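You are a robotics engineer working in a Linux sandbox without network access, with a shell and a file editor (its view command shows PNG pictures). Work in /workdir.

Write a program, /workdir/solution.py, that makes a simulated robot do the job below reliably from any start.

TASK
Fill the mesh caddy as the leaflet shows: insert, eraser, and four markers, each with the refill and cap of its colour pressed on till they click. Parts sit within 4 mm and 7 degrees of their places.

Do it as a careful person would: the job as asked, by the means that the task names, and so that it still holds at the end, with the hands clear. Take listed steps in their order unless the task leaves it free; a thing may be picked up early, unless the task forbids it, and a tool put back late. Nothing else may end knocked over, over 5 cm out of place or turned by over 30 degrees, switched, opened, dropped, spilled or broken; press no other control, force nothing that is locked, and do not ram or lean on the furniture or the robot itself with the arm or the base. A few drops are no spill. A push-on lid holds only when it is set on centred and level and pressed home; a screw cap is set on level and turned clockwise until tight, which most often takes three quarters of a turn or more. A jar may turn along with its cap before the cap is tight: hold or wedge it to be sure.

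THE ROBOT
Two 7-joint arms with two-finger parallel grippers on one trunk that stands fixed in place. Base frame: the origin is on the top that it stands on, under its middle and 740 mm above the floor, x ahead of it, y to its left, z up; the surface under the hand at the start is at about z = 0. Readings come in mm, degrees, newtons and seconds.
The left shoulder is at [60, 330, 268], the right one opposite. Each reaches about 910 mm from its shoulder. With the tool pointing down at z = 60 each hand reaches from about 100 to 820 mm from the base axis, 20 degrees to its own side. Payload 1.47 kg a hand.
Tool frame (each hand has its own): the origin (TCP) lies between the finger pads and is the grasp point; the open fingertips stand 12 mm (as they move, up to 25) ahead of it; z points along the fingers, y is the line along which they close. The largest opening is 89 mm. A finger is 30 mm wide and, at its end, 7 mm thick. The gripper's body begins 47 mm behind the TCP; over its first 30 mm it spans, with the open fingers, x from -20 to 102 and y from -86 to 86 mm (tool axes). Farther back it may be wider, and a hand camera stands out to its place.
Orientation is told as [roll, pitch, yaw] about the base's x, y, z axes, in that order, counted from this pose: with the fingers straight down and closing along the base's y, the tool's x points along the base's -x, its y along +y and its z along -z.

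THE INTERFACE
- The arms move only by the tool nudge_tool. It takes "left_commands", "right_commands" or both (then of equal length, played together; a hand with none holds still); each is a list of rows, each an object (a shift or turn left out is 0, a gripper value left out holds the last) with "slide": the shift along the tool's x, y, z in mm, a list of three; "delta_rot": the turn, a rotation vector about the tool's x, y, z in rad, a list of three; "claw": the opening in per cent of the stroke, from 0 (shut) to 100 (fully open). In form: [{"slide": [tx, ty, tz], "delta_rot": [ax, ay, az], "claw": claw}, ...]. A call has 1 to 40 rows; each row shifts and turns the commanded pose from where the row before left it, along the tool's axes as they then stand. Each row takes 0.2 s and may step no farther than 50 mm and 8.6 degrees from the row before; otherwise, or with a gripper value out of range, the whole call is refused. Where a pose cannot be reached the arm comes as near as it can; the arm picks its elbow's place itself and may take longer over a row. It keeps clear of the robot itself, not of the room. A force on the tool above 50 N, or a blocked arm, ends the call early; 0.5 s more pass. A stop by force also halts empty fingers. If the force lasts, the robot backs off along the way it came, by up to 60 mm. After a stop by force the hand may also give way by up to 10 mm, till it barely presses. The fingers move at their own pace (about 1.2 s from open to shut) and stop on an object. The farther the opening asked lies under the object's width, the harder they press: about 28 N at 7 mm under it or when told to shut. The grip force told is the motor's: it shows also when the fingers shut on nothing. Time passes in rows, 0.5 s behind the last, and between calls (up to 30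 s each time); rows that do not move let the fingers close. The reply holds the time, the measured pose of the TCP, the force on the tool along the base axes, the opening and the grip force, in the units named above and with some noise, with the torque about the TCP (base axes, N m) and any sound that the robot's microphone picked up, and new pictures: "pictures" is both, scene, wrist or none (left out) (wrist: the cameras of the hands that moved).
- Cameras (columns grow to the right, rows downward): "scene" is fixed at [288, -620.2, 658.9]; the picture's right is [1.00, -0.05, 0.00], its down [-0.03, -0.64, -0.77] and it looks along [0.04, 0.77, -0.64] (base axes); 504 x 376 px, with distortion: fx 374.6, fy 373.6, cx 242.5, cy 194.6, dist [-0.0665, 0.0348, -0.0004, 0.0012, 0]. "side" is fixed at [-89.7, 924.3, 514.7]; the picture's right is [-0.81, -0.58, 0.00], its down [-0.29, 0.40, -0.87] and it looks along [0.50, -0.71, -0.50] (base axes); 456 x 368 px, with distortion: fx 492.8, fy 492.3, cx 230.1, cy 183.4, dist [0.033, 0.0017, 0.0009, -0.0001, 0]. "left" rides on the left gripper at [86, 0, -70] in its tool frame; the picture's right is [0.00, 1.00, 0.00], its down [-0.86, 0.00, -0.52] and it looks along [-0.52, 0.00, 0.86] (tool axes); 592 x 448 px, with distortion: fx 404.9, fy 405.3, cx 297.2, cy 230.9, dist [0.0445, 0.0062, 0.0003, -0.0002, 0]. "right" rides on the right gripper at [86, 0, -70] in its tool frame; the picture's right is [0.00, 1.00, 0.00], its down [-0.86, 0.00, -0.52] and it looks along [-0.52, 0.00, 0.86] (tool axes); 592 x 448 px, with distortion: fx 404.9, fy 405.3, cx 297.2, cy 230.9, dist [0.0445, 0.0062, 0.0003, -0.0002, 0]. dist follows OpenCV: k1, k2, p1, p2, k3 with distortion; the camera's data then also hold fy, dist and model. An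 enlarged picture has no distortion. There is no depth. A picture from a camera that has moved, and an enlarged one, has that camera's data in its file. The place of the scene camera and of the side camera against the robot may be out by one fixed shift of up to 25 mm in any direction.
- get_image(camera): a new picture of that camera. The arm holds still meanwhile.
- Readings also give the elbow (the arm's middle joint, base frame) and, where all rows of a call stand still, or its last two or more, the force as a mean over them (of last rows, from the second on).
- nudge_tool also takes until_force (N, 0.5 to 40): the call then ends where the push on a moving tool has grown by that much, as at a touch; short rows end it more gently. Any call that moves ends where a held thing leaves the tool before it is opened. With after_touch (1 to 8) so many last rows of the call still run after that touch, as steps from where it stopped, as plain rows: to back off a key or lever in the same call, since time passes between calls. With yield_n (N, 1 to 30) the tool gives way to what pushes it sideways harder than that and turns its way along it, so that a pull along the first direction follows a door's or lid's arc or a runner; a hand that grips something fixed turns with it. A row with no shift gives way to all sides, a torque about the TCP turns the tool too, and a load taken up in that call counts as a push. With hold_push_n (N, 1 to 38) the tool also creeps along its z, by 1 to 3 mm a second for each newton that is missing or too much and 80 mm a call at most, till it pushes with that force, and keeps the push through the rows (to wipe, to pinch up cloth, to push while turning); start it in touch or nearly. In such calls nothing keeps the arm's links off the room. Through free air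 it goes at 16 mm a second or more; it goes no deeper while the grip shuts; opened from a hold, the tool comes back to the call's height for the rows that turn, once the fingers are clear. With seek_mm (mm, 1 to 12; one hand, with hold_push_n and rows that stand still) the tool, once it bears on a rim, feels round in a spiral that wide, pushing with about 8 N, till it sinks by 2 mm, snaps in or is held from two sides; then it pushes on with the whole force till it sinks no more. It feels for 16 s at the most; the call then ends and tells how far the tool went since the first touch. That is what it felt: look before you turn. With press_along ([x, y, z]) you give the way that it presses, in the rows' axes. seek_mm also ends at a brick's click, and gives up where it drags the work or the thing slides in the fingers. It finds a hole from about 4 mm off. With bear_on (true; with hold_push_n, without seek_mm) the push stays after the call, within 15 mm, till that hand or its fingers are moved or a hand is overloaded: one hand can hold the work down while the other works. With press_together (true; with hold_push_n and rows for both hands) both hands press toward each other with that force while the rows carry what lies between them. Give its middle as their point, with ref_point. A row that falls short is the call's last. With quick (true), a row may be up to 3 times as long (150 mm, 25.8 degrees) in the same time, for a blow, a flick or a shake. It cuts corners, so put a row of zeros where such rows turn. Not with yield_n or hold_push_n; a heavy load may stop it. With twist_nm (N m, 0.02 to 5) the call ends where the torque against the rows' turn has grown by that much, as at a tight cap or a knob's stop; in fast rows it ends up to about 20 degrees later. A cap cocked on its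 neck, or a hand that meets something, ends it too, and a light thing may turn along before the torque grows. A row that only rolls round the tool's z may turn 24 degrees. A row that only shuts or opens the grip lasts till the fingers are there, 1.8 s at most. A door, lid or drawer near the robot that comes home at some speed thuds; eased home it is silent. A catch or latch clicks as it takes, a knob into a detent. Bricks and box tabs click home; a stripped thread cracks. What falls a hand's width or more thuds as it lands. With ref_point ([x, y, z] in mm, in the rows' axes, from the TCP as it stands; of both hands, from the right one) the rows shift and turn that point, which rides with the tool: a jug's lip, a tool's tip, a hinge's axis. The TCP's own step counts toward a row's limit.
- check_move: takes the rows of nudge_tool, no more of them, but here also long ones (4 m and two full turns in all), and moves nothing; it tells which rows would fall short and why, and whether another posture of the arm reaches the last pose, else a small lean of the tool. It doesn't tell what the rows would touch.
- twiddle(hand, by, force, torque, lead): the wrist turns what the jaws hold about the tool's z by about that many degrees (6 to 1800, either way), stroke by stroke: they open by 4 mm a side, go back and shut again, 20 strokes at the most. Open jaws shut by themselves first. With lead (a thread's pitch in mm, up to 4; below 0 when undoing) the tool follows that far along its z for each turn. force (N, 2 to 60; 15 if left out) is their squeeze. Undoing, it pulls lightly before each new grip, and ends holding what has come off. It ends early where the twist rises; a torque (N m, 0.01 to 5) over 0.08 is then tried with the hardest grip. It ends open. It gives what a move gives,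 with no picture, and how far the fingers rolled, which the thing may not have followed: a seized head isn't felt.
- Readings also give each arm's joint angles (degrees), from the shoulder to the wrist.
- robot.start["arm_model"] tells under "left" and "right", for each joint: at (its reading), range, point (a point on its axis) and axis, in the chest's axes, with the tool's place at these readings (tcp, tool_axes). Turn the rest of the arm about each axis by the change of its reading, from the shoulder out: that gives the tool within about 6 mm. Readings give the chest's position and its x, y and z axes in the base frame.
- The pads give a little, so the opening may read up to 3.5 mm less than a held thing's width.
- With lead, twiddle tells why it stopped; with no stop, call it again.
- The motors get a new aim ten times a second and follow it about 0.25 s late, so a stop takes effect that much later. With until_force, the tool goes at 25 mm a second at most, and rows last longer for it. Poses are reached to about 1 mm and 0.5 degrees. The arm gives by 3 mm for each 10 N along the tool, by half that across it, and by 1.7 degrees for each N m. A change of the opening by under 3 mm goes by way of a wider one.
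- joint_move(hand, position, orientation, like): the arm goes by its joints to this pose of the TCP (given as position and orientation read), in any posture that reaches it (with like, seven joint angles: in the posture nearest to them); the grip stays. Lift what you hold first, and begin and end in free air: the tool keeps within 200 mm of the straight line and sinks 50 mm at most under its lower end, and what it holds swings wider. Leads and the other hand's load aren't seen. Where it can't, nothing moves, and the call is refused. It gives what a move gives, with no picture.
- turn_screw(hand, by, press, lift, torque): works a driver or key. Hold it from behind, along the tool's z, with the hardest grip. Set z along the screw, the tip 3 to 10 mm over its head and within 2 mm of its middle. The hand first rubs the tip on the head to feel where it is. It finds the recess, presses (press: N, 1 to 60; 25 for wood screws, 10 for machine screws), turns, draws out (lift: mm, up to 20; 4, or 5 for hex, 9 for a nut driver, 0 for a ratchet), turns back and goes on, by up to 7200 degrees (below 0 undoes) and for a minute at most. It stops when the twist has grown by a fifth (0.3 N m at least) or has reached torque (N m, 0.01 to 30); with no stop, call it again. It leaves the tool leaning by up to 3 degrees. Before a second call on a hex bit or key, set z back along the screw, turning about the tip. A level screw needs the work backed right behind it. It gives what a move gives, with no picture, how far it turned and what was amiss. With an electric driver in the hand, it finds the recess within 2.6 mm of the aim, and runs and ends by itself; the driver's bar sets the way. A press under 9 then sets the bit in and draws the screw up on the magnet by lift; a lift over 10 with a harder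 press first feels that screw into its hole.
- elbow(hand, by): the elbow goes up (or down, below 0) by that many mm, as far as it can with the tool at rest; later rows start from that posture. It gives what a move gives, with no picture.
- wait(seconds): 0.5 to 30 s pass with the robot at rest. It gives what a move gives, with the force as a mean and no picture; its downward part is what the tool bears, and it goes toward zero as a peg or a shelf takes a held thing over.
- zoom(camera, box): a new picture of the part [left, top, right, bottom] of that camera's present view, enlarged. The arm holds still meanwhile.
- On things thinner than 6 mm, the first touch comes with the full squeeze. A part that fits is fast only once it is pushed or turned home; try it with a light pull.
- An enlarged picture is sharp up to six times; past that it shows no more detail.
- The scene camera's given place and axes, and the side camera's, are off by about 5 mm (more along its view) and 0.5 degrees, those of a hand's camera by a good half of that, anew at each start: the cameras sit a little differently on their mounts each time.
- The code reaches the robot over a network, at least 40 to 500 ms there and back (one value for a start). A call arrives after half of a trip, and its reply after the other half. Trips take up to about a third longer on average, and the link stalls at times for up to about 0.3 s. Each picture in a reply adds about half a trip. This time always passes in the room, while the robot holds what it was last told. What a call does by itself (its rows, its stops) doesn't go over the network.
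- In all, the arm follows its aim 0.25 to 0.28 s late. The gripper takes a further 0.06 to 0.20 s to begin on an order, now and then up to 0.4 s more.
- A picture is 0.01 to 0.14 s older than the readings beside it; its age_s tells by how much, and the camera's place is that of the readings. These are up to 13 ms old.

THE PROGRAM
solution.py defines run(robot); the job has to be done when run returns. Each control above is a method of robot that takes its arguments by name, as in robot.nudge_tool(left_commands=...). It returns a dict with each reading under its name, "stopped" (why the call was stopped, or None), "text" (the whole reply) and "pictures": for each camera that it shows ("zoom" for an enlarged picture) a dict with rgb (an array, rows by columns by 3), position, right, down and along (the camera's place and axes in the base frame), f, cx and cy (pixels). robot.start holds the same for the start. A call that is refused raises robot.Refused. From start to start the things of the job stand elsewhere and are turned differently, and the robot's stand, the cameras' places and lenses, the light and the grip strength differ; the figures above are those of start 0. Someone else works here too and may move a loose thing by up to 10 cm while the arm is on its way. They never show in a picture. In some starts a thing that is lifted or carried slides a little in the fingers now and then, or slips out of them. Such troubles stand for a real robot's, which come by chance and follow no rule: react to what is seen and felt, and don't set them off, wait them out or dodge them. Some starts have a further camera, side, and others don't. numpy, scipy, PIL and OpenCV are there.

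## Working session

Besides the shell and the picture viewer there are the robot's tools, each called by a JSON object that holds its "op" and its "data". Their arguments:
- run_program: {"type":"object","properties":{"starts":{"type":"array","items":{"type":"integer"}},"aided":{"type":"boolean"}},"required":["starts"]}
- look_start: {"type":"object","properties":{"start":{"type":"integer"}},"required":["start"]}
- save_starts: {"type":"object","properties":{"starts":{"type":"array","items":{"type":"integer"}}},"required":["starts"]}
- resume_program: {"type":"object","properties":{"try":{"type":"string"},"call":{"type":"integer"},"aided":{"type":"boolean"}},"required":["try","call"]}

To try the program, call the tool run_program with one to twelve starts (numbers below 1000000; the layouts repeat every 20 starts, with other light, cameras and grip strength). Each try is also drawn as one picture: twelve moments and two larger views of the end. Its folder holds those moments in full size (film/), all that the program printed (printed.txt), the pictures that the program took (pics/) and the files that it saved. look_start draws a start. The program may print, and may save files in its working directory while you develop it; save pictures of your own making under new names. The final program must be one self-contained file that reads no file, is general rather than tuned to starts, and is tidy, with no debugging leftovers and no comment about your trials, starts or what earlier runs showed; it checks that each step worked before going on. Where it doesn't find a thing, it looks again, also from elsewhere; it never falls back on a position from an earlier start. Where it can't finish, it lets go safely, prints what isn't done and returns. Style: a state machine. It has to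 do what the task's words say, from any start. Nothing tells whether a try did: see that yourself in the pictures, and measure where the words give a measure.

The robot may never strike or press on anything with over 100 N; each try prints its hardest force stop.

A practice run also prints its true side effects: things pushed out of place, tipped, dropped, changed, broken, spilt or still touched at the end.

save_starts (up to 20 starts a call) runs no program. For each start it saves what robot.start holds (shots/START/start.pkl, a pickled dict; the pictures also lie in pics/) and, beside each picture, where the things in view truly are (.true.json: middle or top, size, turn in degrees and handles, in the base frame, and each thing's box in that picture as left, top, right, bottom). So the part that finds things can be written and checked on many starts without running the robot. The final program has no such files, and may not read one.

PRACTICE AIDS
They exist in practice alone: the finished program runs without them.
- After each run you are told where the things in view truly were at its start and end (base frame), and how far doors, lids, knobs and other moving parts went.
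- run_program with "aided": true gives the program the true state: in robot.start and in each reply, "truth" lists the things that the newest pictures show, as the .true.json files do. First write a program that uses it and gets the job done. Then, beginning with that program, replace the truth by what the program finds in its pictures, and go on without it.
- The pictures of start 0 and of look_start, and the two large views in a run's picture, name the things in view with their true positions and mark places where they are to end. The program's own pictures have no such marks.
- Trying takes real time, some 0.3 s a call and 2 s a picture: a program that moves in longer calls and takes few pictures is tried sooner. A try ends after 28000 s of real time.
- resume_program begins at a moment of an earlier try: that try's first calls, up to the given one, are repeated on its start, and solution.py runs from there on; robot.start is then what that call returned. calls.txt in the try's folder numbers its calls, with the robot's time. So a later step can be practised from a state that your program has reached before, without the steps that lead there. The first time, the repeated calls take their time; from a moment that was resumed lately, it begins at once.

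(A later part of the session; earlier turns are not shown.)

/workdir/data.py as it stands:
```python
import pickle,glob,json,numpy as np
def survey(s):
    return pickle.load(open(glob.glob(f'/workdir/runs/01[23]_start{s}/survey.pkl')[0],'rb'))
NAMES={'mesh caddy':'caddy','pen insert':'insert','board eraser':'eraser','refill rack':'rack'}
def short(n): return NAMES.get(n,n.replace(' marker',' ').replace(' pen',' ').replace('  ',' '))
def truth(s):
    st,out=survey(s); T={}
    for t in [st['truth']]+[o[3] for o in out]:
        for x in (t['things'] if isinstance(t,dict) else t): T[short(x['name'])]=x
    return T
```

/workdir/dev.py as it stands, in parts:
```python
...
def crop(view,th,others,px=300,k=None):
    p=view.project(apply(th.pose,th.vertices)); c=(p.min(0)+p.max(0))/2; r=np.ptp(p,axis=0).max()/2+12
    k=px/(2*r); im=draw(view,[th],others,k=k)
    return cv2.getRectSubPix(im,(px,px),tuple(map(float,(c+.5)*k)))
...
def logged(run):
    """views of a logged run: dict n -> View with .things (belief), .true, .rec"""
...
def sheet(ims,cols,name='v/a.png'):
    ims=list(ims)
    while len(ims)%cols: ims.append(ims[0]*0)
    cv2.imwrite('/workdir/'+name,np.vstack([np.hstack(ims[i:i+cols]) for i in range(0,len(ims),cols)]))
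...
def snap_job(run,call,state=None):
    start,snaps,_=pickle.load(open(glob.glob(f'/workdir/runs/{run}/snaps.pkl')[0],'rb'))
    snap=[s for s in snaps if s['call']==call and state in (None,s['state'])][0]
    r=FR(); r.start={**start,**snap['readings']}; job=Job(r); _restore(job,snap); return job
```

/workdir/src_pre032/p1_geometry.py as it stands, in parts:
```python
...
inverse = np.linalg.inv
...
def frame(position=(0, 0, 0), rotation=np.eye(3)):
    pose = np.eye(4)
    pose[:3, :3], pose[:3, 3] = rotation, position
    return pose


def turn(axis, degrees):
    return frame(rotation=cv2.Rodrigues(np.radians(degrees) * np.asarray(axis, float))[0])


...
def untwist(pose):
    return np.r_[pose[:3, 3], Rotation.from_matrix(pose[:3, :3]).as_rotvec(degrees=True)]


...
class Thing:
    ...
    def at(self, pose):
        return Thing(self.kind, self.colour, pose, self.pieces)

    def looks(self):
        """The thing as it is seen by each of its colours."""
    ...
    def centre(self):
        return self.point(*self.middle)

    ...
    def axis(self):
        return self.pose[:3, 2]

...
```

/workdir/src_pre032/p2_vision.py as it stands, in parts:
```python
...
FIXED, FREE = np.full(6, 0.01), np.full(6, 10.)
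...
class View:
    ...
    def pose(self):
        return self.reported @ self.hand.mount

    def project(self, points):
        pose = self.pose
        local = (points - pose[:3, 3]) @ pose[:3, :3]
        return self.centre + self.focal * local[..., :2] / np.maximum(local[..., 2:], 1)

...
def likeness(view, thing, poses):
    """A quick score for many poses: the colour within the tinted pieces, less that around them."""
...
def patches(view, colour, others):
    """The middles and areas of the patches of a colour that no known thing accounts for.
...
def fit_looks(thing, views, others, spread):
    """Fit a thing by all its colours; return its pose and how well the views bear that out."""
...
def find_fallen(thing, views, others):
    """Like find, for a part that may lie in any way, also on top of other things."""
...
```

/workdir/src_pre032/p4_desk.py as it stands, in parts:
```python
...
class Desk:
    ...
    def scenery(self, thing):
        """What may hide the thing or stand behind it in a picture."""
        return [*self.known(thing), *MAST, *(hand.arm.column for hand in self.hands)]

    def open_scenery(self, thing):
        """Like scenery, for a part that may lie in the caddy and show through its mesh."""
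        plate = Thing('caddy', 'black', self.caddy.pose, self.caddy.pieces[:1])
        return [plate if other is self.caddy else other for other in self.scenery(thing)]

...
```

```bash
cd /workdir && for s in 310 312 319; do echo "== $s"; awk '/DROP eraser/{p=1} p' runs/032_start$s/log.txt | grep -v 'settle\|search\|review moved\|refine .* \(barrel\|refill\|cap\)\|refine insert' | cut -c1-165 | head -48; done
```

```text
== 310
    DROP eraser f=0.72 at [442.0,69.0,174.0]
  TROUBLE injected drop
#1295 t=2210.1 r=2185 recover eraser left w=0.0 F=[-0.7,-0.3,0.5]
#1295 t=2210.1 r=2185 choose eraser left w=0.0 F=[-0.7,-0.3,0.5]
#1295 t=2210.1 r=2185 revisit eraser left w=0.0 F=[-0.7,-0.3,0.5]
    v266 refine eraser [0.00,0.53] [408.1,-11.5,20.0] ERR[-68.9,-123.5,4.0] yaw 19.5 tilt 0
  TROUBLE the eraser is not in the caddy
#1306 t=2223.2 r=2193 recover eraser left w=88.9 F=[0.8,0.8,-0.2]
#1306 t=2223.2 r=2193 survey eraser left w=88.9 F=[0.8,0.8,-0.2]
#1328 t=2255.6 r=2216 choose eraser left w=88.9 F=[-0.1,0.3,0.2]
#1328 t=2255.6 r=2216 examine eraser left w=88.9 F=[-0.1,0.3,0.2]
    #1333 ODD joint_move 2.3s from [-53.0,-7.0,-5.0,111.0,2.0,82.0,67.0] like [-20.0,1.0,-3.0,110.0,4.0,77.0,67.0] got [-34.0,1.0,12.0,110.0,4.0,77.0,66.0]
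    find_fallen eraser views=4 q=0.93 ('[476.0,112.0,16.0]', 'ERR[-0.9,0.0,0.2] yaw -0.1 tilt 0')
    v276 located eraser stray=False [476.0,112.0,16.0] up=[0.0,-0.0,1.0] ERR[-0.7,0.3,-0.0] yaw -0.1 tilt 0
#1349 t=2288.1 r=2243 choose eraser left w=88.9 F=[-0.2,0.1,-0.3]
#1349 t=2288.1 r=2244 measure eraser left w=88.9 F=[-0.2,0.1,-0.3]
    #1350 ODD joint_move 7.3s from [-2.0,5.0,-1.0,125.0,51.0,64.0,-59.0] like [41.0,2.0,0.0,122.0,22.0,54.0,-76.0] got [21.0,2.0,20.0,122.0,20.0,54.0,-75.0]
    v279 refine caddy [0.83,0.62] [380.1,-20.8,22.7] ERR[-0.9,0.2,0.7] yaw -0.5 tilt 0
#1358 t=2305.9 r=2262 approach eraser left w=88.9 F=[0.4,-0.2,0.4]
    v281 refine eraser [0.99,1.00] [476.2,112.3,16.0] ERR[-0.8,0.3,-0.0] yaw -0.1 tilt 0
#1366 t=2323.3 r=2276 grip eraser left w=59.6 F=[0.1,-0.3,-0.2]
#1375 t=2335.8 r=2287 lift eraser left w=50.1 F=[0.3,0.0,2.5] lean=-0
#1377 t=2339.5 r=2291 carry eraser left w=50.1 F=[0.6,-0.1,-1.1]
    v282 hold 0.18 change [0.1,0.0,-0.0] before ERR[-1.3,0.5,-0.1] yaw 0.5 tilt 19 after ERR[-1.4,0.4,-0.1] yaw 0.5 tilt 19
    v283 hold 0.02 change [0.0,0.0,-0.0] before ERR[-1.0,0.0,0.2] yaw -0.0 tilt 19 after ERR[-1.0,-0.0,0.2] yaw -0.1 tilt 19
#1385 t=2351.2 r=2307 align eraser left w=50.1 F=[0.6,-0.3,-0.8] lean=-0
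    v284 hold 0.03 change [-0.0,-0.0,0.0] before ERR[-0.7,-0.1,-0.1] yaw -0.1 tilt 19 after ERR[-0.7,-0.1,-0.1] yaw -0.1 tilt 19
#1388 t=2353.8 r=2311 lower eraser left w=50.1 F=[-0.4,-0.1,-0.6] over=25.8 misses=0
    #1389 nudge_tool t=2356.0 stopped=stopped in row 8 (left hand): the force on the tool changed by as much as was asked; the commanded pose now li heard=None
#1390 t=2356.8 r=2315 align eraser left w=50.1 F=[0.6,-0.4,-0.5] lean=-0
    v285 hold 0.02 change [-0.0,-0.0,0.0] before ERR[-0.7,-0.4,-0.2] yaw -0.1 tilt 19 after ERR[-0.7,-0.4,-0.2] yaw -0.1 tilt 19
#1399 t=2365.8 r=2326 lower eraser left w=50.1 F=[0.1,-0.2,-0.9] over=27.0 misses=1
    #1400 nudge_tool t=2368.2 stopped=stopped in row 9 (left hand): the force on the tool changed by as much as was asked; the commanded pose now li heard=None
#1401 t=2369.2 r=2330 align eraser left w=50.1 F=[-0.4,0.7,0.0] lean=-0
    v286 hold 0.01 change [-0.0,0.0,0.0] before ERR[-1.3,-0.4,0.1] yaw 0.0 tilt 19 after ERR[-1.3,-0.4,0.1] yaw 0.0 tilt 19
#1404 t=2371.9 r=2334 lower eraser left w=50.1 F=[-0.8,-0.3,-0.7] over=25.8 misses=2
    #1405 nudge_tool t=2374.5 stopped=stopped in row 10 (left hand): the force on the tool changed by as much as was asked; the commanded pose now l heard=None
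#1406 t=2375.6 r=2339 align eraser left w=50.1 F=[0.4,0.0,-0.4] lean=-0
    v287 hold 0.01 change [-0.0,0.0,0.0] before ERR[-1.4,-0.2,-0.2] yaw 0.1 tilt 19 after ERR[-1.4,-0.2,-0.2] yaw 0.1 tilt 19
#1410 t=2379.3 r=2345 lower eraser left w=50.1 F=[-0.3,0.4,0.3] over=26.2 misses=3
    #1411 nudge_tool t=2381.2 stopped=stopped in row 6 (left hand): the force on the tool changed by as much as was asked; the commanded pose now li heard=None
#1412 t=2382.0 r=2349 align eraser left w=50.1 F=[0.0,-0.5,-0.6] lean=-0
    v288 hold 0.01 change [-0.0,0.0,0.0] before ERR[-0.7,0.3,-0.1] yaw 0.1 tilt 19 after ERR[-0.7,0.3,-0.1] yaw 0.1 tilt 19
#1416 t=2385.7 r=2355 lower eraser left w=50.1 F=[0.0,0.2,-0.5] over=25.5 misses=4
    #1418 nudge_tool t=2390.0 stopped=stopped in row 4 (left hand): the force on the tool changed by as much as was asked; the commanded pose now li heard=None
#1418 t=2390.0 r=2362 release eraser left w=50.1 F=[-3.3,-1.3,0.8] over=13.4 misses=4
#1420 t=2393.8 r=2367 inspect eraser left w=60.2 F=[-0.2,0.2,0.3]
    v289 refine eraser [1.00,0.52] [408.8,-13.6,20.2] ERR[-1.2,0.4,0.2] yaw 0.2 tilt 0
== 312
    DROP eraser f=0.80 at [358.0,116.0,164.0]
  TROUBLE injected drop
#1163 t=1836.0 r=1784 recover eraser left w=0.0 F=[-0.5,-0.7,0.6]
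#1163 t=1836.0 r=1784 choose eraser left w=0.0 F=[-0.5,-0.7,0.6]
#1163 t=1836.0 r=1784 revisit eraser left w=0.0 F=[-0.5,-0.7,0.6]
    v222 refine eraser [0.00,0.53] [341.7,54.4,20.0] ERR[5.7,-87.6,-5.0] yaw 10.0 tilt 90
  TROUBLE the eraser is not in the caddy
#1175 t=1851.8 r=1796 recover eraser left w=88.8 F=[0.3,-0.1,-0.1]
#1175 t=1851.8 r=1796 survey eraser left w=88.8 F=[0.3,-0.1,-0.1]
    #1198 ODD joint_move 5.0s from [69.0,-48.0,2.0,143.0,-19.0,79.0,74.0] like [73.0,-65.0,0.0,149.0,-11.0,92.0,72.0] got [69.0,-65.0,2.0,150.0,-10.0,91.0,70.0]
    #1212 ODD joint_move 8.6s from [-71.0,-60.0,-2.0,149.0,14.0,91.0,-71.0] like [34.0,2.0,0.0,92.0,6.0,94.0,-146.0] got [27.0,3.0,6.0,92.0,5.0,94.0,-146.0]
    #1223 ODD joint_move 1.7s from [-50.0,-3.0,-1.0,106.0,5.0,87.0,-96.0] like [-7.0,2.0,-3.0,100.0,7.0,92.0,-123.0] got [-28.0,2.0,17.0,100.0,6.0,92.0,-123.0]
    find_fallen eraser views=16 q=0.81 ('[336.0,141.0,25.0]', 'ERR[0.3,-0.8,-0.1] yaw 0.1 tilt 90')
#1232 t=1937.8 r=1911 choose eraser left w=88.8 F=[0.2,-0.5,-0.5]
#1232 t=1937.8 r=1911 examine eraser left w=88.8 F=[0.2,-0.5,-0.5]
    #1233 ODD joint_move 27.6s from [-60.0,-49.0,1.0,149.0,25.0,56.0,-73.0] like [-90.0,-10.0,0.0,110.0,0.0,80.0,-65.0] got [-87.0,-10.0,-3.0,110.0,-0.0,80.0,-65.0]
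    find_fallen eraser views=4 q=0.77 ('[336.0,141.0,25.0]', 'ERR[0.2,-1.1,-0.1] yaw 0.5 tilt 90')
    v242 located eraser stray=True [336.0,141.0,25.0] up=[0.0,-1.0,0.04] ERR[0.2,-1.1,-0.1] yaw 0.5 tilt 90
#1250 t=1988.6 r=1941 choose eraser left w=88.8 F=[0.2,-0.4,0.4]
#1250 t=1988.6 r=1951 approach eraser left w=88.8 F=[0.2,-0.4,0.4]
    #1251 ODD joint_move 12.6s from [69.0,-19.0,2.0,145.0,-28.0,76.0,-148.0] like [13.0,11.0,0.0,102.0,21.0,107.0,-149.0] got [12.0,11.0,1.0,102.0,21.0,107.0,-148.0]
#1258 t=2012.5 r=1962 grip eraser left w=41.6 F=[-0.1,0.1,0.1]
#1267 t=2023.7 r=1968 lift eraser left w=32.3 F=[0.2,0.0,1.4] lean=128
    #1269 nudge_tool t=2027.3 stopped=stopped in row 7 (left hand): the held thing left the tool; the commanded pose is now the measured one heard=None
  TROUBLE a move of the left hand ended early
#1269 t=2027.3 r=1971 recover eraser left w=0.3 F=[-0.2,-0.3,1.8]
#1269 t=2027.3 r=1971 choose eraser left w=0.3 F=[-0.2,-0.3,1.8]
#1269 t=2027.3 r=1971 revisit eraser left w=0.3 F=[-0.2,-0.3,1.8]
    v246 refine eraser [0.00,0.53] [341.7,54.4,20.0] ERR[9.7,-77.6,-5.0] yaw 19.0 tilt 90
  TROUBLE the eraser is not in the caddy
#1284 t=2042.3 r=1981 recover eraser left w=88.7 F=[-0.4,0.0,-1.3]
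#1284 t=2042.3 r=1981 survey eraser left w=88.7 F=[-0.4,0.0,-1.3]
    #1306 ODD joint_move 6.3s from [70.0,-48.0,2.0,143.0,-19.0,79.0,74.0] like [73.0,-65.0,0.0,149.0,-11.0,92.0,72.0] got [69.0,-65.0,2.0,150.0,-10.0,91.0,70.0]
    #1320 ODD joint_move 9.3s from [-71.0,-60.0,-2.0,149.0,14.0,91.0,-71.0] like [34.0,2.0,0.0,92.0,6.0,94.0,-146.0] got [26.0,2.0,8.0,92.0,5.0,94.0,-146.0]
    #1330 ODD joint_move 2.4s from [-86.0,-10.0,-4.0,110.0,-1.0,80.0,-63.0] like [-50.0,0.0,-2.0,104.0,2.0,88.0,-93.0] got [-63.0,-0.0,11.0,104.0,3.0,88.0,-93.0]
    find_fallen eraser views=16 q=0.80 ('[332.0,131.0,25.0]', 'ERR[0.5,-0.5,0.1] yaw -0.2 tilt 90')
#1340 t=2131.0 r=2076 choose eraser left w=88.7 F=[0.5,0.1,0.0]
#1340 t=2131.0 r=2076 examine eraser left w=88.7 F=[0.5,0.1,0.0]
    #1341 ODD joint_move 27.5s from [-60.0,-49.0,1.0,149.0,25.0,56.0,-72.0] like [-90.0,-10.0,0.0,110.0,0.0,80.0,-65.0] got [-87.0,-10.0,-3.0,110.0,-0.0,80.0,-65.0]
    #1344 ODD joint_move 1.5s from [-4.0,-6.0,-3.0,114.0,5.0,69.0,-34.0] like [36.0,-1.0,0.0,126.0,3.0,64.0,-18.0] got [16.0,-1.0,20.0,126.0,3.0,64.0,-17.0]
    find_fallen eraser views=4 q=0.80 ('[332.0,131.0,25.0]', 'ERR[-0.1,-1.2,-0.5] yaw 0.0 tilt 90')
    v266 located eraser stray=True [332.0,131.0,25.0] up=[-0.0,1.0,0.04] ERR[-0.1,-1.2,-0.5] yaw 0.0 tilt 90
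#1358 t=2180.2 r=2101 choose eraser left w=88.7 F=[0.0,0.5,-0.4]
#1358 t=2180.2 r=2110 approach eraser left w=88.7 F=[0.0,0.5,-0.4]
    #1359 ODD joint_move 12.9s from [70.0,-17.0,2.0,143.0,-27.0,76.0,-147.0] like [18.0,15.0,0.0,97.0,18.0,110.0,-152.0] got [17.0,15.0,1.0,97.0,18.0,110.0,-152.0]
#1366 t=2204.2 r=2122 grip eraser left w=42.3 F=[-0.6,0.1,0.2]
#1371 t=2211.5 r=2126 lift eraser left w=31.9 F=[0.0,-0.2,-0.2] lean=-40
#1373 t=2215.6 r=2130 put_down eraser left w=31.9 F=[-0.3,0.2,-0.8]
== 319
    DROP eraser f=0.76 at [482.0,232.0,260.0]
  TROUBLE injected drop
#1272 t=2405.1 r=2149 recover eraser left w=0.0 F=[0.1,0.3,0.4]
#1272 t=2405.1 r=2149 choose eraser left w=0.0 F=[0.1,0.3,0.4]
#1272 t=2405.1 r=2149 revisit eraser left w=0.0 F=[0.1,0.3,0.4]
    v239 refine eraser [0.00,0.81] [357.5,0.9,20.0] ERR[61.5,-241.1,4.0] yaw 70.5 tilt 180
  TROUBLE the eraser is not in the caddy
#1284 t=2423.1 r=2159 recover eraser left w=88.6 F=[0.3,0.5,0.0]
#1284 t=2423.1 r=2159 survey eraser left w=88.6 F=[0.3,0.5,0.0]
    #1306 ODD joint_move 4.1s from [70.0,-48.0,2.0,143.0,-19.0,79.0,74.0] like [73.0,-65.0,0.0,149.0,-11.0,92.0,72.0] got [69.0,-65.0,2.0,149.0,-10.0,91.0,70.0]
    #1321 ODD joint_move 7.6s from [-71.0,-60.0,-2.0,149.0,14.0,91.0,-71.0] like [34.0,2.0,0.0,92.0,6.0,94.0,-146.0] got [25.0,2.0,8.0,92.0,5.0,94.0,-146.0]
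    #1333 ODD joint_move 2.6s from [-10.0,-7.0,-3.0,99.0,4.0,96.0,-119.0] like [34.0,2.0,0.0,92.0,6.0,94.0,-146.0] got [14.0,2.0,20.0,92.0,5.0,94.0,-146.0]
    find_fallen eraser views=16 q=0.89 ('[297.0,243.0,17.0]', 'ERR[1.2,1.0,0.6] yaw -0.4 tilt 180')
#1341 t=2523.2 r=2242 choose eraser left w=88.6 F=[1.1,-0.2,0.1]
#1341 t=2523.2 r=2242 examine eraser left w=88.6 F=[1.1,-0.2,0.1]
    #1342 ODD joint_move 17.0s from [-60.0,-49.0,0.0,149.0,25.0,56.0,-73.0] like [-90.0,-10.0,0.0,110.0,0.0,80.0,-65.0] got [-87.0,-10.0,-3.0,110.0,-0.0,80.0,-65.0]
    find_fallen eraser views=4 q=0.83 ('[297.0,242.0,18.0]', 'ERR[0.8,0.3,1.6] yaw -0.2 tilt 180')
    v259 located eraser stray=True [297.0,242.0,18.0] up=[-0.01,0.01,-1.0] ERR[0.8,0.3,1.6] yaw -0.2 tilt 180
#1360 t=2573.7 r=2286 choose eraser left w=88.6 F=[-0.1,-0.7,0.9]
#1360 t=2573.7 r=2293 approach eraser left w=88.6 F=[-0.1,-0.7,0.9]
    #1361 ODD joint_move 12.8s from [84.0,-32.0,4.0,164.0,-40.0,83.0,132.0] like [62.0,6.0,-35.0,111.0,-5.0,108.0,170.0] got [60.0,6.0,-32.0,111.0,-5.0,108.0,170.0]
#1368 t=2599.4 r=2311 grip eraser left w=60.2 F=[-0.3,-0.6,0.2]
#1377 t=2613.8 r=2323 lift eraser left w=49.9 F=[0.3,0.1,-0.5] lean=-135
#1379 t=2618.8 r=2328 put_down eraser left w=49.9 F=[0.4,0.6,-0.4]
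    #1385 nudge_tool t=2636.7 stopped=stopped in row 23 (left hand): the force on the tool changed by as much as was asked; the commanded pose now l heard=None
#1388 t=2642.2 r=2357 choose eraser left w=60.3 F=[-0.4,0.3,-0.1]
#1388 t=2642.2 r=2357 examine eraser left w=60.3 F=[-0.4,0.3,-0.1]
    find_fallen eraser views=4 q=0.56 ('[301.0,242.0,54.0]', 'ERR[2.5,0.2,-0.8] yaw -81.0 tilt 90')
    v265 located eraser stray=True [301.0,242.0,54.0] up=[-1.0,0.0,-0.0] ERR[2.5,0.2,-0.8] yaw -81.0 tilt 90
#1403 t=2665.5 r=2381 choose eraser left w=88.7 F=[-0.5,0.6,0.1]
#1403 t=2665.5 r=2384 approach eraser left w=88.7 F=[-0.5,0.6,0.1]
    #1404 ODD joint_move 9.1s from [-20.0,4.0,-5.0,126.0,22.0,100.0,152.0] like [41.0,-26.0,-21.0,129.0,76.0,7.0,119.0] got [39.0,-26.0,-19.0,129.0,76.0,8.0,120.0]
#1412 t=2687.7 r=2401 grip eraser left w=60.3 F=[-0.1,0.4,0.1]
#1417 t=2697.1 r=2408 lift eraser left w=50.5 F=[0.7,-0.3,-0.6] lean=70
    #1418 nudge_tool t=2699.7 stopped=stopped in row 6 (left hand): the held thing left the tool; the commanded pose is now the measured one heard=None
  TROUBLE a move of the left hand ended early
#1418 t=2699.7 r=2412 recover eraser left w=0.1 F=[0.2,0.3,0.0]
#1418 t=2699.7 r=2412 choose eraser left w=0.1 F=[0.2,0.3,0.0]
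#1418 t=2699.7 r=2412 revisit eraser left w=0.1 F=[0.2,0.3,0.0]
    v269 refine eraser [0.00,0.81] [357.5,0.9,20.0] ERR[59.5,-242.1,-35.0] yaw 38.5 tilt 90
  TROUBLE the eraser is not in the caddy
#1430 t=2718.1 r=2428 recover eraser left w=88.9 F=[0.2,-0.3,0.3]
#1430 t=2718.1 r=2428 survey eraser left w=88.9 F=[0.2,-0.3,0.3]
    #1452 ODD joint_move 4.2s from [70.0,-49.0,2.0,143.0,-19.0,79.0,74.0] like [73.0,-65.0,0.0,149.0,-11.0,92.0,72.0] got [69.0,-65.0,2.0,149.0,-10.0,91.0,70.0]
    #1466 ODD joint_move 7.7s from [-71.0,-60.0,-2.0,149.0,14.0,91.0,-71.0] like [34.0,2.0,0.0,92.0,6.0,94.0,-146.0] got [26.0,3.0,8.0,92.0,5.0,94.0,-146.0]
    #1476 ODD joint_move 2.2s from [-86.0,-10.0,-4.0,110.0,-0.0,80.0,-64.0] like [-39.0,-0.0,-6.0,110.0,2.0,87.0,-91.0] got [-59.0,-0.0,14.0,110.0,2.0,87.0,-91.0]
    #1478 ODD joint_move 1.8s from [-5.0,4.0,1.0,104.0,4.0,91.0,-118.0] like [34.0,2.0,0.0,92.0,6.0,94.0,-146.0] got [14.0,3.0,20.0,92.0,5.0,94.0,-146.0]
    find_fallen eraser views=16 q=0.70 ('[300.0,243.0,55.0]', 'ERR[2.0,0.5,-0.1] yaw -13.1 tilt 90')
```

```bash
cd /workdir && F='settle\|search\|review moved\|refine .* \(barrel\|refill\|cap\)\|refine insert\|ODD\| recover \| choose '; echo == 310; awk '/^#1420 /{p=1} p' runs/032_start310/log.txt | grep -v "$F" | cut -c1-150 | head -6; echo == 301; awk '/DROP eraser/{p=1} p' runs/032_start301/log.txt | grep -v "$F" | cut -c1-150 | head -16;  echo == 312; awk '/^#1373 /{p=1} p' runs/032_start312/log.txt | grep -v "$F" | cut -c1-150 | head -42; echo == 319; awk '/^#1476 |#1476 ODD/{p=1} p' runs/032_start319/log.txt | grep -v "$F" | cut -c1-150 | head -30
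```

```text
== 310
#1420 t=2393.8 r=2367 inspect eraser left w=60.2 F=[-0.2,0.2,0.3]
    v289 refine eraser [1.00,0.52] [408.8,-13.6,20.2] ERR[-1.2,0.4,0.2] yaw 0.2 tilt 0
  TROUBLE the eraser is not home in the caddy
  TROUBLE there is no way to take and seat the eraser
  TROUBLE there is no way to take and seat the eraser
  TROUBLE there is no way to take and seat the eraser
== 301
    DROP eraser f=0.87 at [415.0,47.0,191.0]
    #1094 nudge_tool t=1960.5 stopped=None heard=thud
  TROUBLE injected drop
#1095 t=1962.3 r=1686 revisit eraser left w=0.2 F=[0.1,0.2,-0.5]
    v189 refine eraser [0.00,0.53] [380.3,-38.5,20.0] ERR[-87.7,-28.5,-10.0] yaw -47.4 tilt 30
  TROUBLE the eraser is not in the caddy
#1106 t=1977.1 r=1697 survey eraser left w=88.8 F=[-0.5,0.0,-0.3]
#1128 t=2009.4 r=1727 examine eraser left w=88.8 F=[-0.2,0.4,-0.8]
    find_fallen eraser views=4 q=0.24 ('[448.0,-13.0,46.0]', 'ERR[-19.7,-3.4,16.3] yaw -1.6 tilt 30')
  TROUBLE the eraser is not where it was
#1142 t=2035.7 r=1753 survey eraser right w=88.7 F=[0.3,0.1,-0.5]
#1163 t=2074.6 r=1787 examine eraser right w=88.7 F=[-0.3,-0.7,0.6]
    find_fallen eraser views=4 q=0.11 ('[445.0,-11.0,25.0]', 'ERR[-23.4,-0.6,-5.3] yaw 2.6 tilt 30')
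  TROUBLE the eraser is not where it was
#1181 t=2111.4 r=1820 survey eraser right w=88.7 F=[-1.0,0.1,-0.4]
#1201 t=2149.6 r=1848 examine eraser right w=88.7 F=[0.7,-0.1,-0.4]
== 312
#1373 t=2215.6 r=2130 put_down eraser left w=31.9 F=[-0.3,0.2,-0.8]
    #1383 nudge_tool t=2235.2 stopped=stopped in row 23 (left hand): the force on the tool changed by as much as was asked; the commanded pose now l h
#1386 t=2239.8 r=2149 examine eraser left w=41.9 F=[0.5,0.2,0.0]
    find_fallen eraser views=4 q=0.76 ('[281.0,199.0,55.0]', 'ERR[1.1,-0.4,-0.4] yaw 12.7 tilt 90')
    v272 located eraser stray=True [281.0,199.0,55.0] up=[-1.0,0.0,0.01] ERR[1.1,-0.4,-0.4] yaw 12.7 tilt 90
#1401 t=2259.0 r=2169 approach eraser left w=89.0 F=[0.0,0.5,-0.5]
#1411 t=2281.5 r=2181 grip eraser left w=60.1 F=[-0.3,-0.7,0.7]
#1416 t=2289.0 r=2185 lift eraser left w=49.9 F=[0.3,-0.5,-0.9] lean=70
#1418 t=2292.5 r=2188 put_down eraser left w=49.9 F=[-0.1,1.1,0.0]
    REFUSED joint_move it found no way there; nothing moved [537.0,37.0,428.0] [34.0,-16.0,1.0,127.0,84.0,11.0,-28.0]
    REFUSED joint_move it found no way there; nothing moved [550.0,52.0,431.0] [11.0,-14.0,11.0,121.0,65.0,34.0,-74.0]
    REFUSED joint_move it found no way there; nothing moved [323.0,243.0,244.0] [-46.0,7.0,35.0,124.0,32.0,110.0,-151.0]
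    REFUSED joint_move it found no way there; nothing moved [541.0,89.0,508.0] [23.0,-23.0,5.0,125.0,82.0,14.0,-45.0]
    REFUSED joint_move it found no way there; nothing moved [569.0,80.0,481.0] [23.0,-17.0,6.0,122.0,78.0,12.0,-49.0]
    REFUSED joint_move it found no way there; nothing moved [524.0,29.0,435.0] [12.0,-14.0,10.0,120.0,67.0,42.0,-75.0]
    REFUSED joint_move it found no way there; nothing moved [563.0,150.0,366.0] [1.0,-16.0,11.0,129.0,64.0,35.0,-71.0]
    REFUSED joint_move it found no way there; nothing moved [529.0,38.0,415.0] [11.0,-15.0,13.0,124.0,68.0,36.0,-71.0]
    REFUSED joint_move it found no way there; nothing moved [548.0,85.0,318.0] [10.0,-8.0,6.0,126.0,67.0,41.0,-74.0]
  TROUBLE the left arm finds no way to the work
#1419 t=2295.4 r=2193 put_down eraser left w=49.9 F=[-0.2,0.0,0.0]
    REFUSED joint_move it found no way there; nothing moved [323.0,243.0,244.0] [-12.0,6.0,0.0,124.0,33.0,112.0,-153.0]
    REFUSED joint_move it found no way there; nothing moved [323.0,243.0,244.0] [-12.0,6.0,0.0,124.0,33.0,112.0,-153.0]
    REFUSED joint_move it found no way there; nothing moved [323.0,243.0,244.0] [-12.0,6.0,0.0,124.0,33.0,112.0,-153.0]
    REFUSED joint_move it found no way there; nothing moved [570.0,73.0,451.0] [36.0,-15.0,-8.0,123.0,83.0,15.0,-45.0]
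    REFUSED joint_move it found no way there; nothing moved [566.0,118.0,424.0] [32.0,-18.0,-9.0,129.0,80.0,17.0,-51.0]
    REFUSED joint_move it found no way there; nothing moved [559.0,131.0,315.0] [16.0,-8.0,-6.0,127.0,67.0,45.0,-77.0]
    REFUSED joint_move it found no way there; nothing moved [496.0,36.0,512.0] [42.0,-25.0,-9.0,126.0,83.0,21.0,-49.0]
    REFUSED joint_move it found no way there; nothing moved [475.0,35.0,328.0] [23.0,-11.0,-3.0,128.0,64.0,53.0,-75.0]
    REFUSED joint_move it found no way there; nothing moved [578.0,67.0,388.0] [31.0,-9.0,-7.0,123.0,80.0,24.0,-45.0]
  TROUBLE the left arm finds no way to the work
#1419 t=2295.4 r=2196 put_down eraser left w=49.9 F=[-0.2,0.0,0.0]
#1430 t=2317.6 r=2212 examine eraser left w=60.1 F=[0.2,-0.2,-0.4]
    find_fallen eraser views=4 q=0.53 ('[281.0,198.0,55.0]', 'ERR[1.2,-0.6,0.2] yaw 25.4 tilt 90')
    v278 located eraser stray=True [281.0,198.0,55.0] up=[-1.0,0.0,0.0] ERR[1.2,-0.6,0.2] yaw 25.4 tilt 90
#1447 t=2340.4 r=2234 approach eraser left w=88.8 F=[0.2,0.2,-0.1]
#1457 t=2360.9 r=2246 grip eraser left w=60.3 F=[0.4,-0.2,-0.2]
#1460 t=2366.7 r=2250 lift eraser left w=50.7 F=[-0.3,1.1,-0.6] lean=70
#1462 t=2370.2 r=2255 put_down eraser left w=50.7 F=[-0.7,-0.3,-0.8]
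    REFUSED joint_move it found no way there; nothing moved [477.0,196.0,286.0] [17.0,-32.0,2.0,154.0,94.0,15.0,-36.0]
    REFUSED joint_move it found no way there; nothing moved [502.0,218.0,454.0] [13.0,-39.0,1.0,144.0,95.0,18.0,-32.0]
#1477 t=2402.6 r=2300 examine eraser left w=60.4 F=[-0.3,0.6,0.1]
    find_fallen eraser views=4 q=0.91 ('[280.0,198.0,16.0]', 'ERR[0.4,-0.9,0.2] yaw -0.3 tilt 0')
== 319
    find_fallen eraser views=16 q=0.70 ('[300.0,243.0,55.0]', 'ERR[2.0,0.5,-0.1] yaw -13.1 tilt 90')
#1486 t=2814.6 r=2553 examine eraser left w=88.9 F=[-0.7,-0.1,0.3]
    find_fallen eraser views=4 q=0.56 ('[300.0,243.0,55.0]', 'ERR[2.5,-0.3,-0.4] yaw 28.2 tilt 90')
    v289 located eraser stray=True [300.0,243.0,55.0] up=[-1.0,0.0,0.0] ERR[2.5,-0.3,-0.4] yaw 28.2 tilt 90
#1503 t=2859.7 r=2609 approach eraser left w=88.9 F=[-0.7,-0.2,0.3]
#1513 t=2883.5 r=2633 grip eraser left w=60.2 F=[0.0,0.6,-0.1]
#1521 t=2896.9 r=2645 lift eraser left w=50.3 F=[0.3,-0.2,0.2] lean=70
    #1523 nudge_tool t=2901.1 stopped=stopped in row 6 (left hand): the held thing left the tool; the commanded pose is now the measured one heard=Non
  TROUBLE a move of the left hand ended early
#1523 t=2901.1 r=2650 revisit eraser left w=0.0 F=[-0.4,-0.1,-0.7]
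    v293 refine eraser [0.00,0.82] [357.5,0.9,20.0] ERR[25.5,-165.1,-5.0] yaw -83.5 tilt 90
  TROUBLE the eraser is not in the caddy
#1537 t=2922.5 r=2669 survey eraser left w=88.7 F=[-0.3,-1.2,-0.4]
    find_fallen eraser views=16 q=0.76 ('[335.0,166.0,22.0]', 'ERR[2.8,-0.5,-2.9] yaw 0.1 tilt 90')
#1592 t=3025.6 r=2827 examine eraser left w=88.7 F=[0.6,0.8,-0.8]
    find_fallen eraser views=4 q=0.53 ('[334.0,167.0,25.0]', 'ERR[2.0,0.8,-0.3] yaw 0.3 tilt 90')
    v313 located eraser stray=True [334.0,167.0,25.0] up=[-0.0,-1.0,0.03] ERR[2.0,0.8,-0.3] yaw 0.3 tilt 90
#1609 t=3086.5 r=2896 approach eraser left w=88.7 F=[0.0,-0.4,0.2]
#1617 t=3117.0 r=2919 grip eraser left w=41.6 F=[0.3,-0.4,-0.2]
#1624 t=3128.7 r=2928 lift eraser left w=32.3 F=[0.6,-0.5,0.4] lean=-89
#1626 t=3133.2 r=2933 put_down eraser left w=32.3 F=[0.3,-0.3,-0.1]
    #1632 nudge_tool t=3150.5 stopped=stopped in row 23 (left hand): the force on the tool changed by as much as was asked; the commanded pose now l h
#1635 t=3155.9 r=2958 examine eraser left w=42.3 F=[-0.4,0.7,-0.9]
    find_fallen eraser views=4 q=0.64 ('[303.0,220.0,55.0]', 'ERR[1.7,0.3,-0.5] yaw 23.3 tilt 90')
    v319 located eraser stray=True [303.0,220.0,55.0] up=[-1.0,0.0,0.01] ERR[1.7,0.3,-0.5] yaw 23.3 tilt 90
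#1650 t=3181.0 r=2987 approach eraser left w=88.9 F=[-0.7,0.6,-0.4]
#1660 t=3205.4 r=3005 grip eraser left w=59.4 F=[-0.3,-0.5,-0.4]
#1664 t=3213.9 r=3012 lift eraser left w=50.1 F=[-0.4,0.0,0.4] lean=70
#1666 t=3218.0 r=3017 put_down eraser left w=50.1 F=[-0.1,0.0,-0.9]
    REFUSED joint_move it found no way there; nothing moved [553.0,6.0,332.0] [11.0,0.0,12.0,116.0,67.0,44.0,-78.0]
```

```bash
cd /workdir && cat dev.py src/x_snap.py t26.py mkresume.py
```

```text
import sys,time,pickle; sys.path.insert(0,'/workdir')
from data import *
import cv2
for _f in ('p1_geometry','p2_vision','p3_motion','p4_desk','p5_job'): exec(compile(open(f'/workdir/src/{_f}.py').read(),f'/workdir/src/{_f}.py','exec'))
class FH:
    def __init__(s,side): s.side=side; s.mount=np.eye(4); s.opening=88.8; s.calibrated=False; s.load=None
def load_views(s):
    st,out=survey(s); H={k:FH(k) for k in ('left','right')}
    return [View(o[2],H[o[0]]) for o in out],H,st
def true_thing(n,t):
    kind=n.split()[-1]; col={'caddy':'black','insert':'black','eraser':'yellow','rack':'white','leaflet':'white'}.get(kind,n.split()[0])
    th=Thing(kind,col); c=np.array(t['centre'])
    if kind=='leaflet':
        th.pose=frame([c[0],c[1],0])@turn(Z,t['yaw'])@frame([0,-96.5,6])@turn(X,LT); return th
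    R=turn(Z,t['yaw'])@turn(X,t['tilt'])
    th.pose=frame(c)@R@frame(-th.middle); return th
def draw(view,things,others=(),k=2):
    im=cv2.resize(np.clip(view.rgb[...,::-1]*140,0,255).astype(np.uint8),None,fx=k,fy=k,interpolation=cv2.INTER_CUBIC)
    al=[t for t in list(things)+list(others) if t.pose is not None]
    for t in things:
        if t.pose is None: continue
        o=view.outline(t,[x for x in al if x is not t])
        if len(o.points)==0: continue
        px=view.project(apply(t.pose,o.points)); e,f=view.edges(t,o,3)
        for p,q,ff in zip(px,e,f):
            ok=ff and np.linalg.norm(p-q)<1.5
            cv2.circle(im,tuple(((p+.5)*k*16-8).astype(int)),12,(0,255,0) if ok else (0,0,255),-1,cv2.LINE_AA,4)
    for pc in view.fingers.pieces:
        h=cv2.convexHull((view.project(apply(view.fingers.pose,pc.vertices))*k).astype(np.int32)); cv2.polylines(im,[h],True,(255,255,0),1)
    return im
COLS=[Thing('column',pose=frame([60,y,0]),pieces=[drum(66,[(0,0),(15,0)]),drum(48,[(15,0),(268,0)])]) for y in (330,-330)]
LT=60
def crop(view,th,others,px=300,k=None):
    p=view.project(apply(th.pose,th.vertices)); c=(p.min(0)+p.max(0))/2; r=np.ptp(p,axis=0).max()/2+12
    k=px/(2*r); im=draw(view,[th],others,k=k)
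    return cv2.getRectSubPix(im,(px,px),tuple(map(float,(c+.5)*k)))
import glob
KIND=lambda n:(n.split()[-1],{'caddy':'black','insert':'black','eraser':'yellow','rack':'white','leaflet':'white'}.get(n,n.split()[0]))
def logged(run):
    """views of a logged run: dict n -> View with .things (belief), .true, .rec"""
    out={}
    for r in pickle.load(open(glob.glob(f'/workdir/runs/{run}/views.pkl')[0],'rb')):
        h=FH(r['side']); h.mount=r['mount']; h.opening=r['opening']; h.calibrated=not np.allclose(h.mount,np.eye(4))
        if r['load']: h.load=Thing(*KIND(r['load'])); h.hold=r['hold']
        P=r['reported']; rgb=cv2.imdecode(r['png'],1)
        v=View(dict(position=P[:3,3],right=P[:3,0],down=P[:3,1],along=P[:3,2],f=r['focal'],cx=r['centre'][0],cy=r['centre'][1],rgb=rgb),h)
        v.rgb=rgb.astype(np.float32)/120; v.rec=r
        v.things={n:Thing(*KIND(n),p) for n,p in r['things'].items()}
        v.true={n:true_thing(n,t) for n,t in r['truth'].items() if 'box' not in n}
        out[r['n']]=v
    return out
def sheet(ims,cols,name='v/a.png'):
    ims=list(ims)
    while len(ims)%cols: ims.append(ims[0]*0)
    cv2.imwrite('/workdir/'+name,np.vstack([np.hstack(ims[i:i+cols]) for i in range(0,len(ims),cols)]))
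exec(open('/workdir/src/x_snap.py').read())
class FR:
    class Refused(Exception): pass
def snap_job(run,call,state=None):
    start,snaps,_=pickle.load(open(glob.glob(f'/workdir/runs/{run}/snaps.pkl')[0],'rb'))
    snap=[s for s in snaps if s['call']==call and state in (None,s['state'])][0]
    r=FR(); r.start={**start,**snap['readings']}; job=Job(r); _restore(job,snap); return job


# ---- dev snapshots (never in the final file)
def angle_between(a, b): return np.degrees(np.arccos(np.clip(unit(a) @ unit(b), -1, 1)))
def _enc(v, d):
    if isinstance(v, Thing): return ('T', d.things.index(v))
    if isinstance(v, Hand): return ('H', d.hands.index(v))
    if isinstance(v, tuple) and hasattr(v, '_fields'): return ('N', type(v).__name__, [_enc(x, d) for x in v])
    if isinstance(v, dict): return ('D', [(_enc(a, d), _enc(b, d)) for a, b in v.items()])
    if isinstance(v, (list, tuple, set)): return ('L', type(v).__name__, [_enc(x, d) for x in v])
    if isinstance(v, np.ndarray): return ('A', v.tolist())
    return ('V', v.item() if isinstance(v, np.generic) else v)
def _dec(v, d):
    k = v[0]
    if k == 'T': return d.things[v[1]]
    if k == 'H': return d.hands[v[1]]
    if k == 'N': return globals()[v[1]](*[_dec(x, d) for x in v[2]])
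    if k == 'D': return {_dec(a, d): _dec(b, d) for a, b in v[1]}
    if k == 'L': return {'list': list, 'tuple': tuple, 'set': set}[v[1]](_dec(x, d) for x in v[2])
    return np.array(v[1]) if k == 'A' else v[1]
def _snapshot(job, state):
    d = job.desk; pick = lambda o, skip: {k: _enc(v, d) for k, v in vars(o).items() if k not in skip and not callable(v)}
    return dict(state=state, call=d.robot.n, readings={k: v for k, v in d.readings.items() if k not in ('pictures', 'text', 'truth', 'arm_model')},
                job=pick(job, ('desk', 'stages')), desk=pick(d, ('robot', 'readings', 'views')), poses=[_enc(t.pose, d) for t in d.things],
                hands=[pick(h, ('desk', 'arm', 'random')) for h in d.hands])
def _restore(job, snap):
    d = job.desk
    for o, part in ((job, snap['job']), (d, snap['desk']), *zip(d.hands, snap['hands'])):
        for k, v in part.items(): setattr(o, k, _dec(v, d))
    for t, p in zip(d.things, snap['poses']): t.pose = _dec(p, d)
    for h in d.hands: h.shunned = getattr(h, "refused", h.shunned).reshape(-1, 7); h.arrival = h.posture if h.arrival is None else h.arrival; vars(h).pop("refused", 0)
    d.readings = {**d.readings, **snap['readings']}
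from dev import *
run=sys.argv[1]; V=logged(run); ims=[]
for n in map(int,sys.argv[3:]):
    v=V[n]; ims.append(cv2.resize(draw(v,list(v.things.values()),k=2),None,fx=.55,fy=.55,interpolation=cv2.INTER_AREA))
ims=[cv2.resize(i,(ims[0].shape[1],ims[0].shape[0])) for i in ims]
sheet(ims,int(sys.argv[2]))
"""mkresume.py RUN CALL [state]: build solution.py that goes on from that snapshot"""
import sys,pickle,base64,zlib,subprocess
start,snaps,_=pickle.load(open(f'/workdir/runs/{sys.argv[1]}/snaps.pkl','rb'))
snap=[s for s in snaps if s['call']==int(sys.argv[2]) and (len(sys.argv)<4 or s['state']==sys.argv[3])][0]
subprocess.run(['/workdir/build.sh','src/x_snap.py','src/x_log.py',*sys.argv[4:]])
open('/workdir/solution.py','a').write(f"_RESUME = {base64.b64encode(zlib.compress(pickle.dumps((start,snap),2))).decode()!r}\n")
print('resumes',snap['state'],'at',snap['call'])
```

```bash
cd /workdir && cat > t30.py <<'E'
from dev import *
start,snaps,_=pickle.load(open('/workdir/runs/032_start310/snaps.pkl','rb'))
print([(s['call'],s['state']) for s in snaps if s['call']>=1418][:5])
s=[s for s in snaps if s['call']>1420][0]
job=snap_job('032_start310',s['call'],s['state']); d=job.desk
print('error',untwist(inverse(job.step.seat)@d.seats[d.eraser][1]).round(2))
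V=logged('032_start310'); v=V[289]
print({k:v.rec['truth'][k] for k in ('eraser','caddy')})
print('caddy belief',d.caddy.centre, np.degrees(np.arctan2(d.caddy.pose[1,0],d.caddy.pose[0,0])))
ims=[crop(v,d.eraser,d.scenery(d.eraser),400)]
V=logged('032_start301')
for n in (190,191,193,196,197):
    v=V[n]; th=v.true.get('eraser')
    if th is not None:
        ims.append(crop(v,v.things.get('eraser',th),[],400)); print(n,v.rec['truth']['eraser'], 'eraser' in v.things)
sheet(ims,3)
E
python3 t30.py
```

```text
[(1418, 'release'), (1420, 'inspect'), (1423, 'recover'), (1423, 'choose'), (1423, 'recover')]
error [-2.95  4.37  0.17 -0.09  0.51  0.11]
{'eraser': {'name': 'board eraser', 'centre': [410.0, -14.0, 20.0], 'size': [110.0, 50.0, 32.0], 'yaw': 109.0, 'tilt': 0, 'foot_top_z': [4.0, 36.0]}, 'caddy': {'name': 'mesh caddy', 'centre': [382.0, -20.0, 22.0], 'size': [160.0, 123.0, 44.0], 'yaw': 109.0, 'tilt': 0, 'foot_top_z': [0.0, 44.0]}}
caddy belief [384.12581425 -19.18138855  22.6992014 ] 109.06211046281481
190 {'name': 'board eraser', 'centre': [468.0, -10.0, 30.0], 'size': [110.0, 50.0, 32.0], 'yaw': 92.0, 'tilt': 30, 'foot_top_z': [3.0, 57.0]} False
191 {'name': 'board eraser', 'centre': [468.0, -10.0, 30.0], 'size': [110.0, 50.0, 32.0], 'yaw': 92.0, 'tilt': 30, 'foot_top_z': [3.0, 57.0]} False
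193 {'name': 'board eraser', 'centre': [468.0, -10.0, 30.0], 'size': [110.0, 50.0, 32.0], 'yaw': 92.0, 'tilt': 30, 'foot_top_z': [3.0, 57.0]} False
196 {'name': 'board eraser', 'centre': [468.0, -10.0, 30.0], 'size': [110.0, 50.0, 32.0], 'yaw': 92.0, 'tilt': 30, 'foot_top_z': [3.0, 57.0]} True
197 {'name': 'board eraser', 'centre': [468.0, -10.0, 30.0], 'size': [110.0, 50.0, 32.0], 'yaw': 92.0, 'tilt': 30, 'foot_top_z': [3.0, 57.0]} True
```

View /workdir/v/a.png

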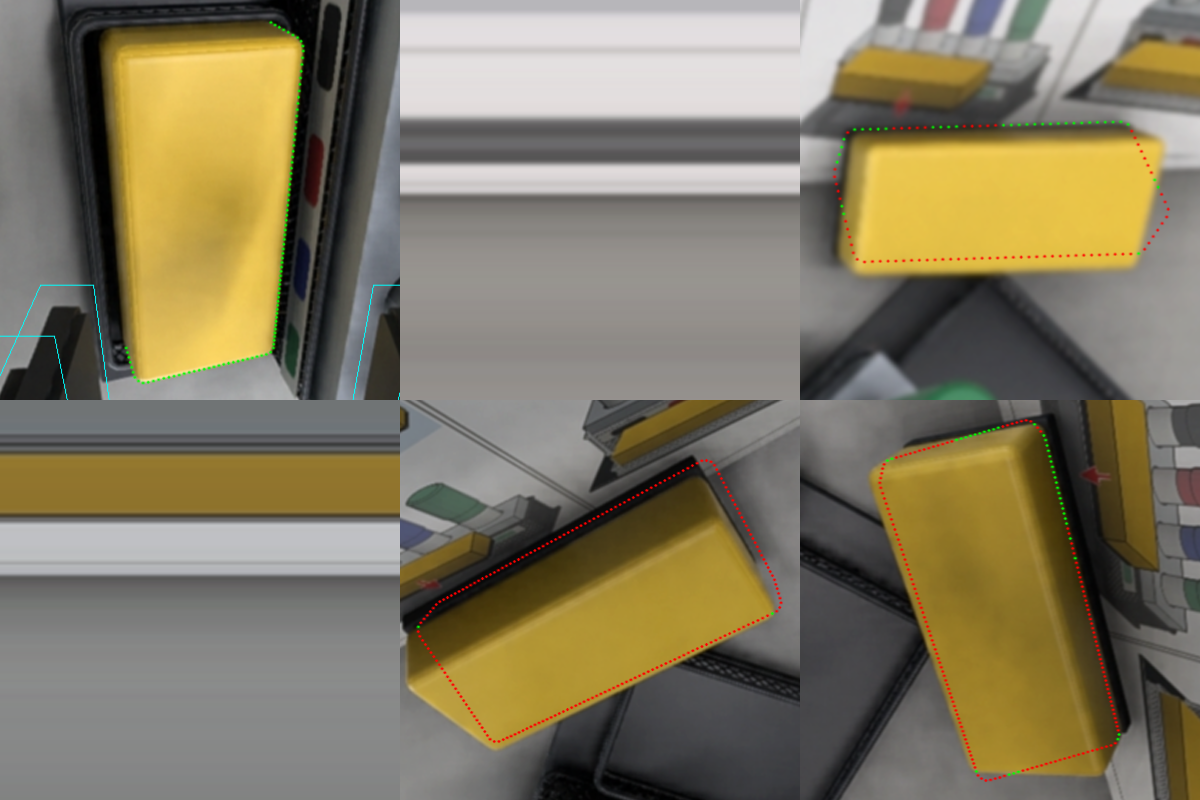

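```bash
cd /workdir && grep -n 'review moved caddy' runs/032_start310/log.txt | tail -2 | cut -c1-150; cat > t31.py <<'E'
from dev import *
V=logged('032_start301'); job=snap_job('032_start301',1128,'examine'); d=job.desk; part=d.eraser
ns=[n for n,v in V.items() if 1128<v.rec['call']<=1142]; views=[V[n] for n in ns]; print(ns)
others=d.open_scenery(part)
def show(tag,r): t=part.at(r[0]); print(tag,round(float(r[1]),2),t.centre.round(),t.axis.round(2))
show('belief',(part.pose,0)); show('from belief',fit_looks(part,views,others,FREE))
t0=time.time(); show('fallen',find_fallen(part,views,others)); print(time.time()-t0)
for s in (1,-1):
    P=frame([468,-10,30])@turn(Z,92)@turn(X,30*s)@frame(-part.middle); show('truth',fit_looks(part.at(P),views,others,FREE))
    print([round(float(sum(likeness(v,l,P[None])[0] for v in views)),2) for l in part.looks()])
P=find_fallen(part,views,others)[0]; print([round(float(sum(likeness(v,l,P[None])[0] for v in views)),2) for l in part.looks()])
alike=[o for o in others if o.kind in('leaflet','mast','column')]
for v in views: print(patches(v,'yellow',alike)[1][:8], v.project(np.array([468,-10,30.])).round(), patches(v,'yellow',alike)[0][:3].round().tolist())
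print(d.leaflet.pose[:3,3])
E
OMP_NUM_THREADS=1 python3 t31.py; cat t22.py
```

```text
564:    v282 review moved caddy ERR[-0.9,0.2,0.7] yaw -0.5 tilt 0 -> ERR[4.2,-0.4,0.7] yaw 1.1 tilt 0
594:    v289 review moved caddy ERR[3.2,-1.4,0.7] yaw 1.1 tilt 0 -> ERR[2.1,0.8,0.7] yaw 0.1 tilt 0
[196, 197, 198, 199]
belief 0.0 [468. -12.  20.] [-0.  0.  1.]
from belief 0.94 [468.  -9.  30.] [-0.5  -0.04  0.87]
fallen 0.24 [448. -13.  47.] [ 0.99  0.03 -0.12]
4.56376576423645
truth 0.48 [466.  -9.  30.] [ 0.3  -0.01  0.96]
[1.23, -1.39]
truth 0.94 [468.  -9.  30.] [-0.5  -0.04  0.87]
[1.29, -1.28]
[1.06, 0.58]
[2.1571e+04 1.0600e+02 1.0000e+00 1.0000e+00 1.0000e+00 1.0000e+00
 1.0000e+00 6.0000e+00] [289. 239.] [[290.0, 241.0], [395.0, 217.0], [265.0, 212.0]]
[2.0641e+04 2.0000e+00 2.0000e+00 5.0000e+00 1.0000e+00 1.0000e+01
 3.0000e+00 2.0000e+00] [299. 234.] [[290.0, 231.0], [314.0, 144.0], [310.0, 152.0]]
[1.6137e+04 7.0000e+00 3.0000e+00 7.0000e+00 6.0000e+00 2.0000e+00
 1.0000e+00 1.0000e+00] [302. 240.] [[302.0, 223.0], [401.0, 187.0], [321.0, 189.0]]
[1.698e+04 3.000e+00 2.700e+01 5.600e+01 1.000e+00 1.000e+00 1.000e+00
 3.000e+00] [300. 248.] [[306.0, 233.0], [316.0, 331.0], [326.0, 148.0]]
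[489.81355118 -26.44888661   5.99999557]
"""planner on the failed 027 end states, strays found by find_fallen; follows the hops"""
exec(open('/workdir/dev.py').read())
CASES={100:'green refill',101:'insert',103:None,107:'insert',109:None,112:'blue cap',117:'eraser',119:'red barrel'}
for s,name in CASES.items():
    if len(sys.argv)>1 and str(s) not in sys.argv: continue
    run_=f'027_start{s}'; V=logged(run_); L=open(f'runs/{run_}/log.txt').read().splitlines()
    c=int([l for l in L if ' give_up' in l][0].split()[0][1:]); job=snap_job(run_,c,'give_up'); d=job.desk
    if name:
        i=max(i for i,l in enumerate(L) if ' survey' in l and l[0]=='#'); c0=int(L[i].split()[0][1:]); c1=[int(l.split()[0][1:]) for l in L[i+1:] if l[0]=='#'][0]
        d.views=[v for v in V.values() if c0<v.rec['call']<=c1]; part=next(t for t in d.things if t.name==name); part.pose=None
        d.search_fallen()
    steps=job.open_steps(); print(s,[x.part.name for x in steps],[t.name for t in d.strays])
    step=job.steps[part] if name else steps[0]; part=step.part
    for hop in range(4):
        t0=time.time(); way=job.best_way(step) or job.way_round(step)
        if not way: print('   no way',f'{time.time()-t0:.0f}s'); break
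        T=way.plans[0].path[-1]
        print('  ',way.hand.side,f'cost {way.plans[0].cost:.0f} tool tilt {angle_between(T[:3,2],-Z):.0f} tips in part',(inverse(part.pose)@T@[0,0,24,1])[:3].round(),'aside',None if way.aside is None else (part.at(way.aside).centre.round(),way.aside[2,:3].round(1)),f'{time.time()-t0:.0f}s',flush=True)
        if way.aside is None: break
        part.pose=way.aside
```

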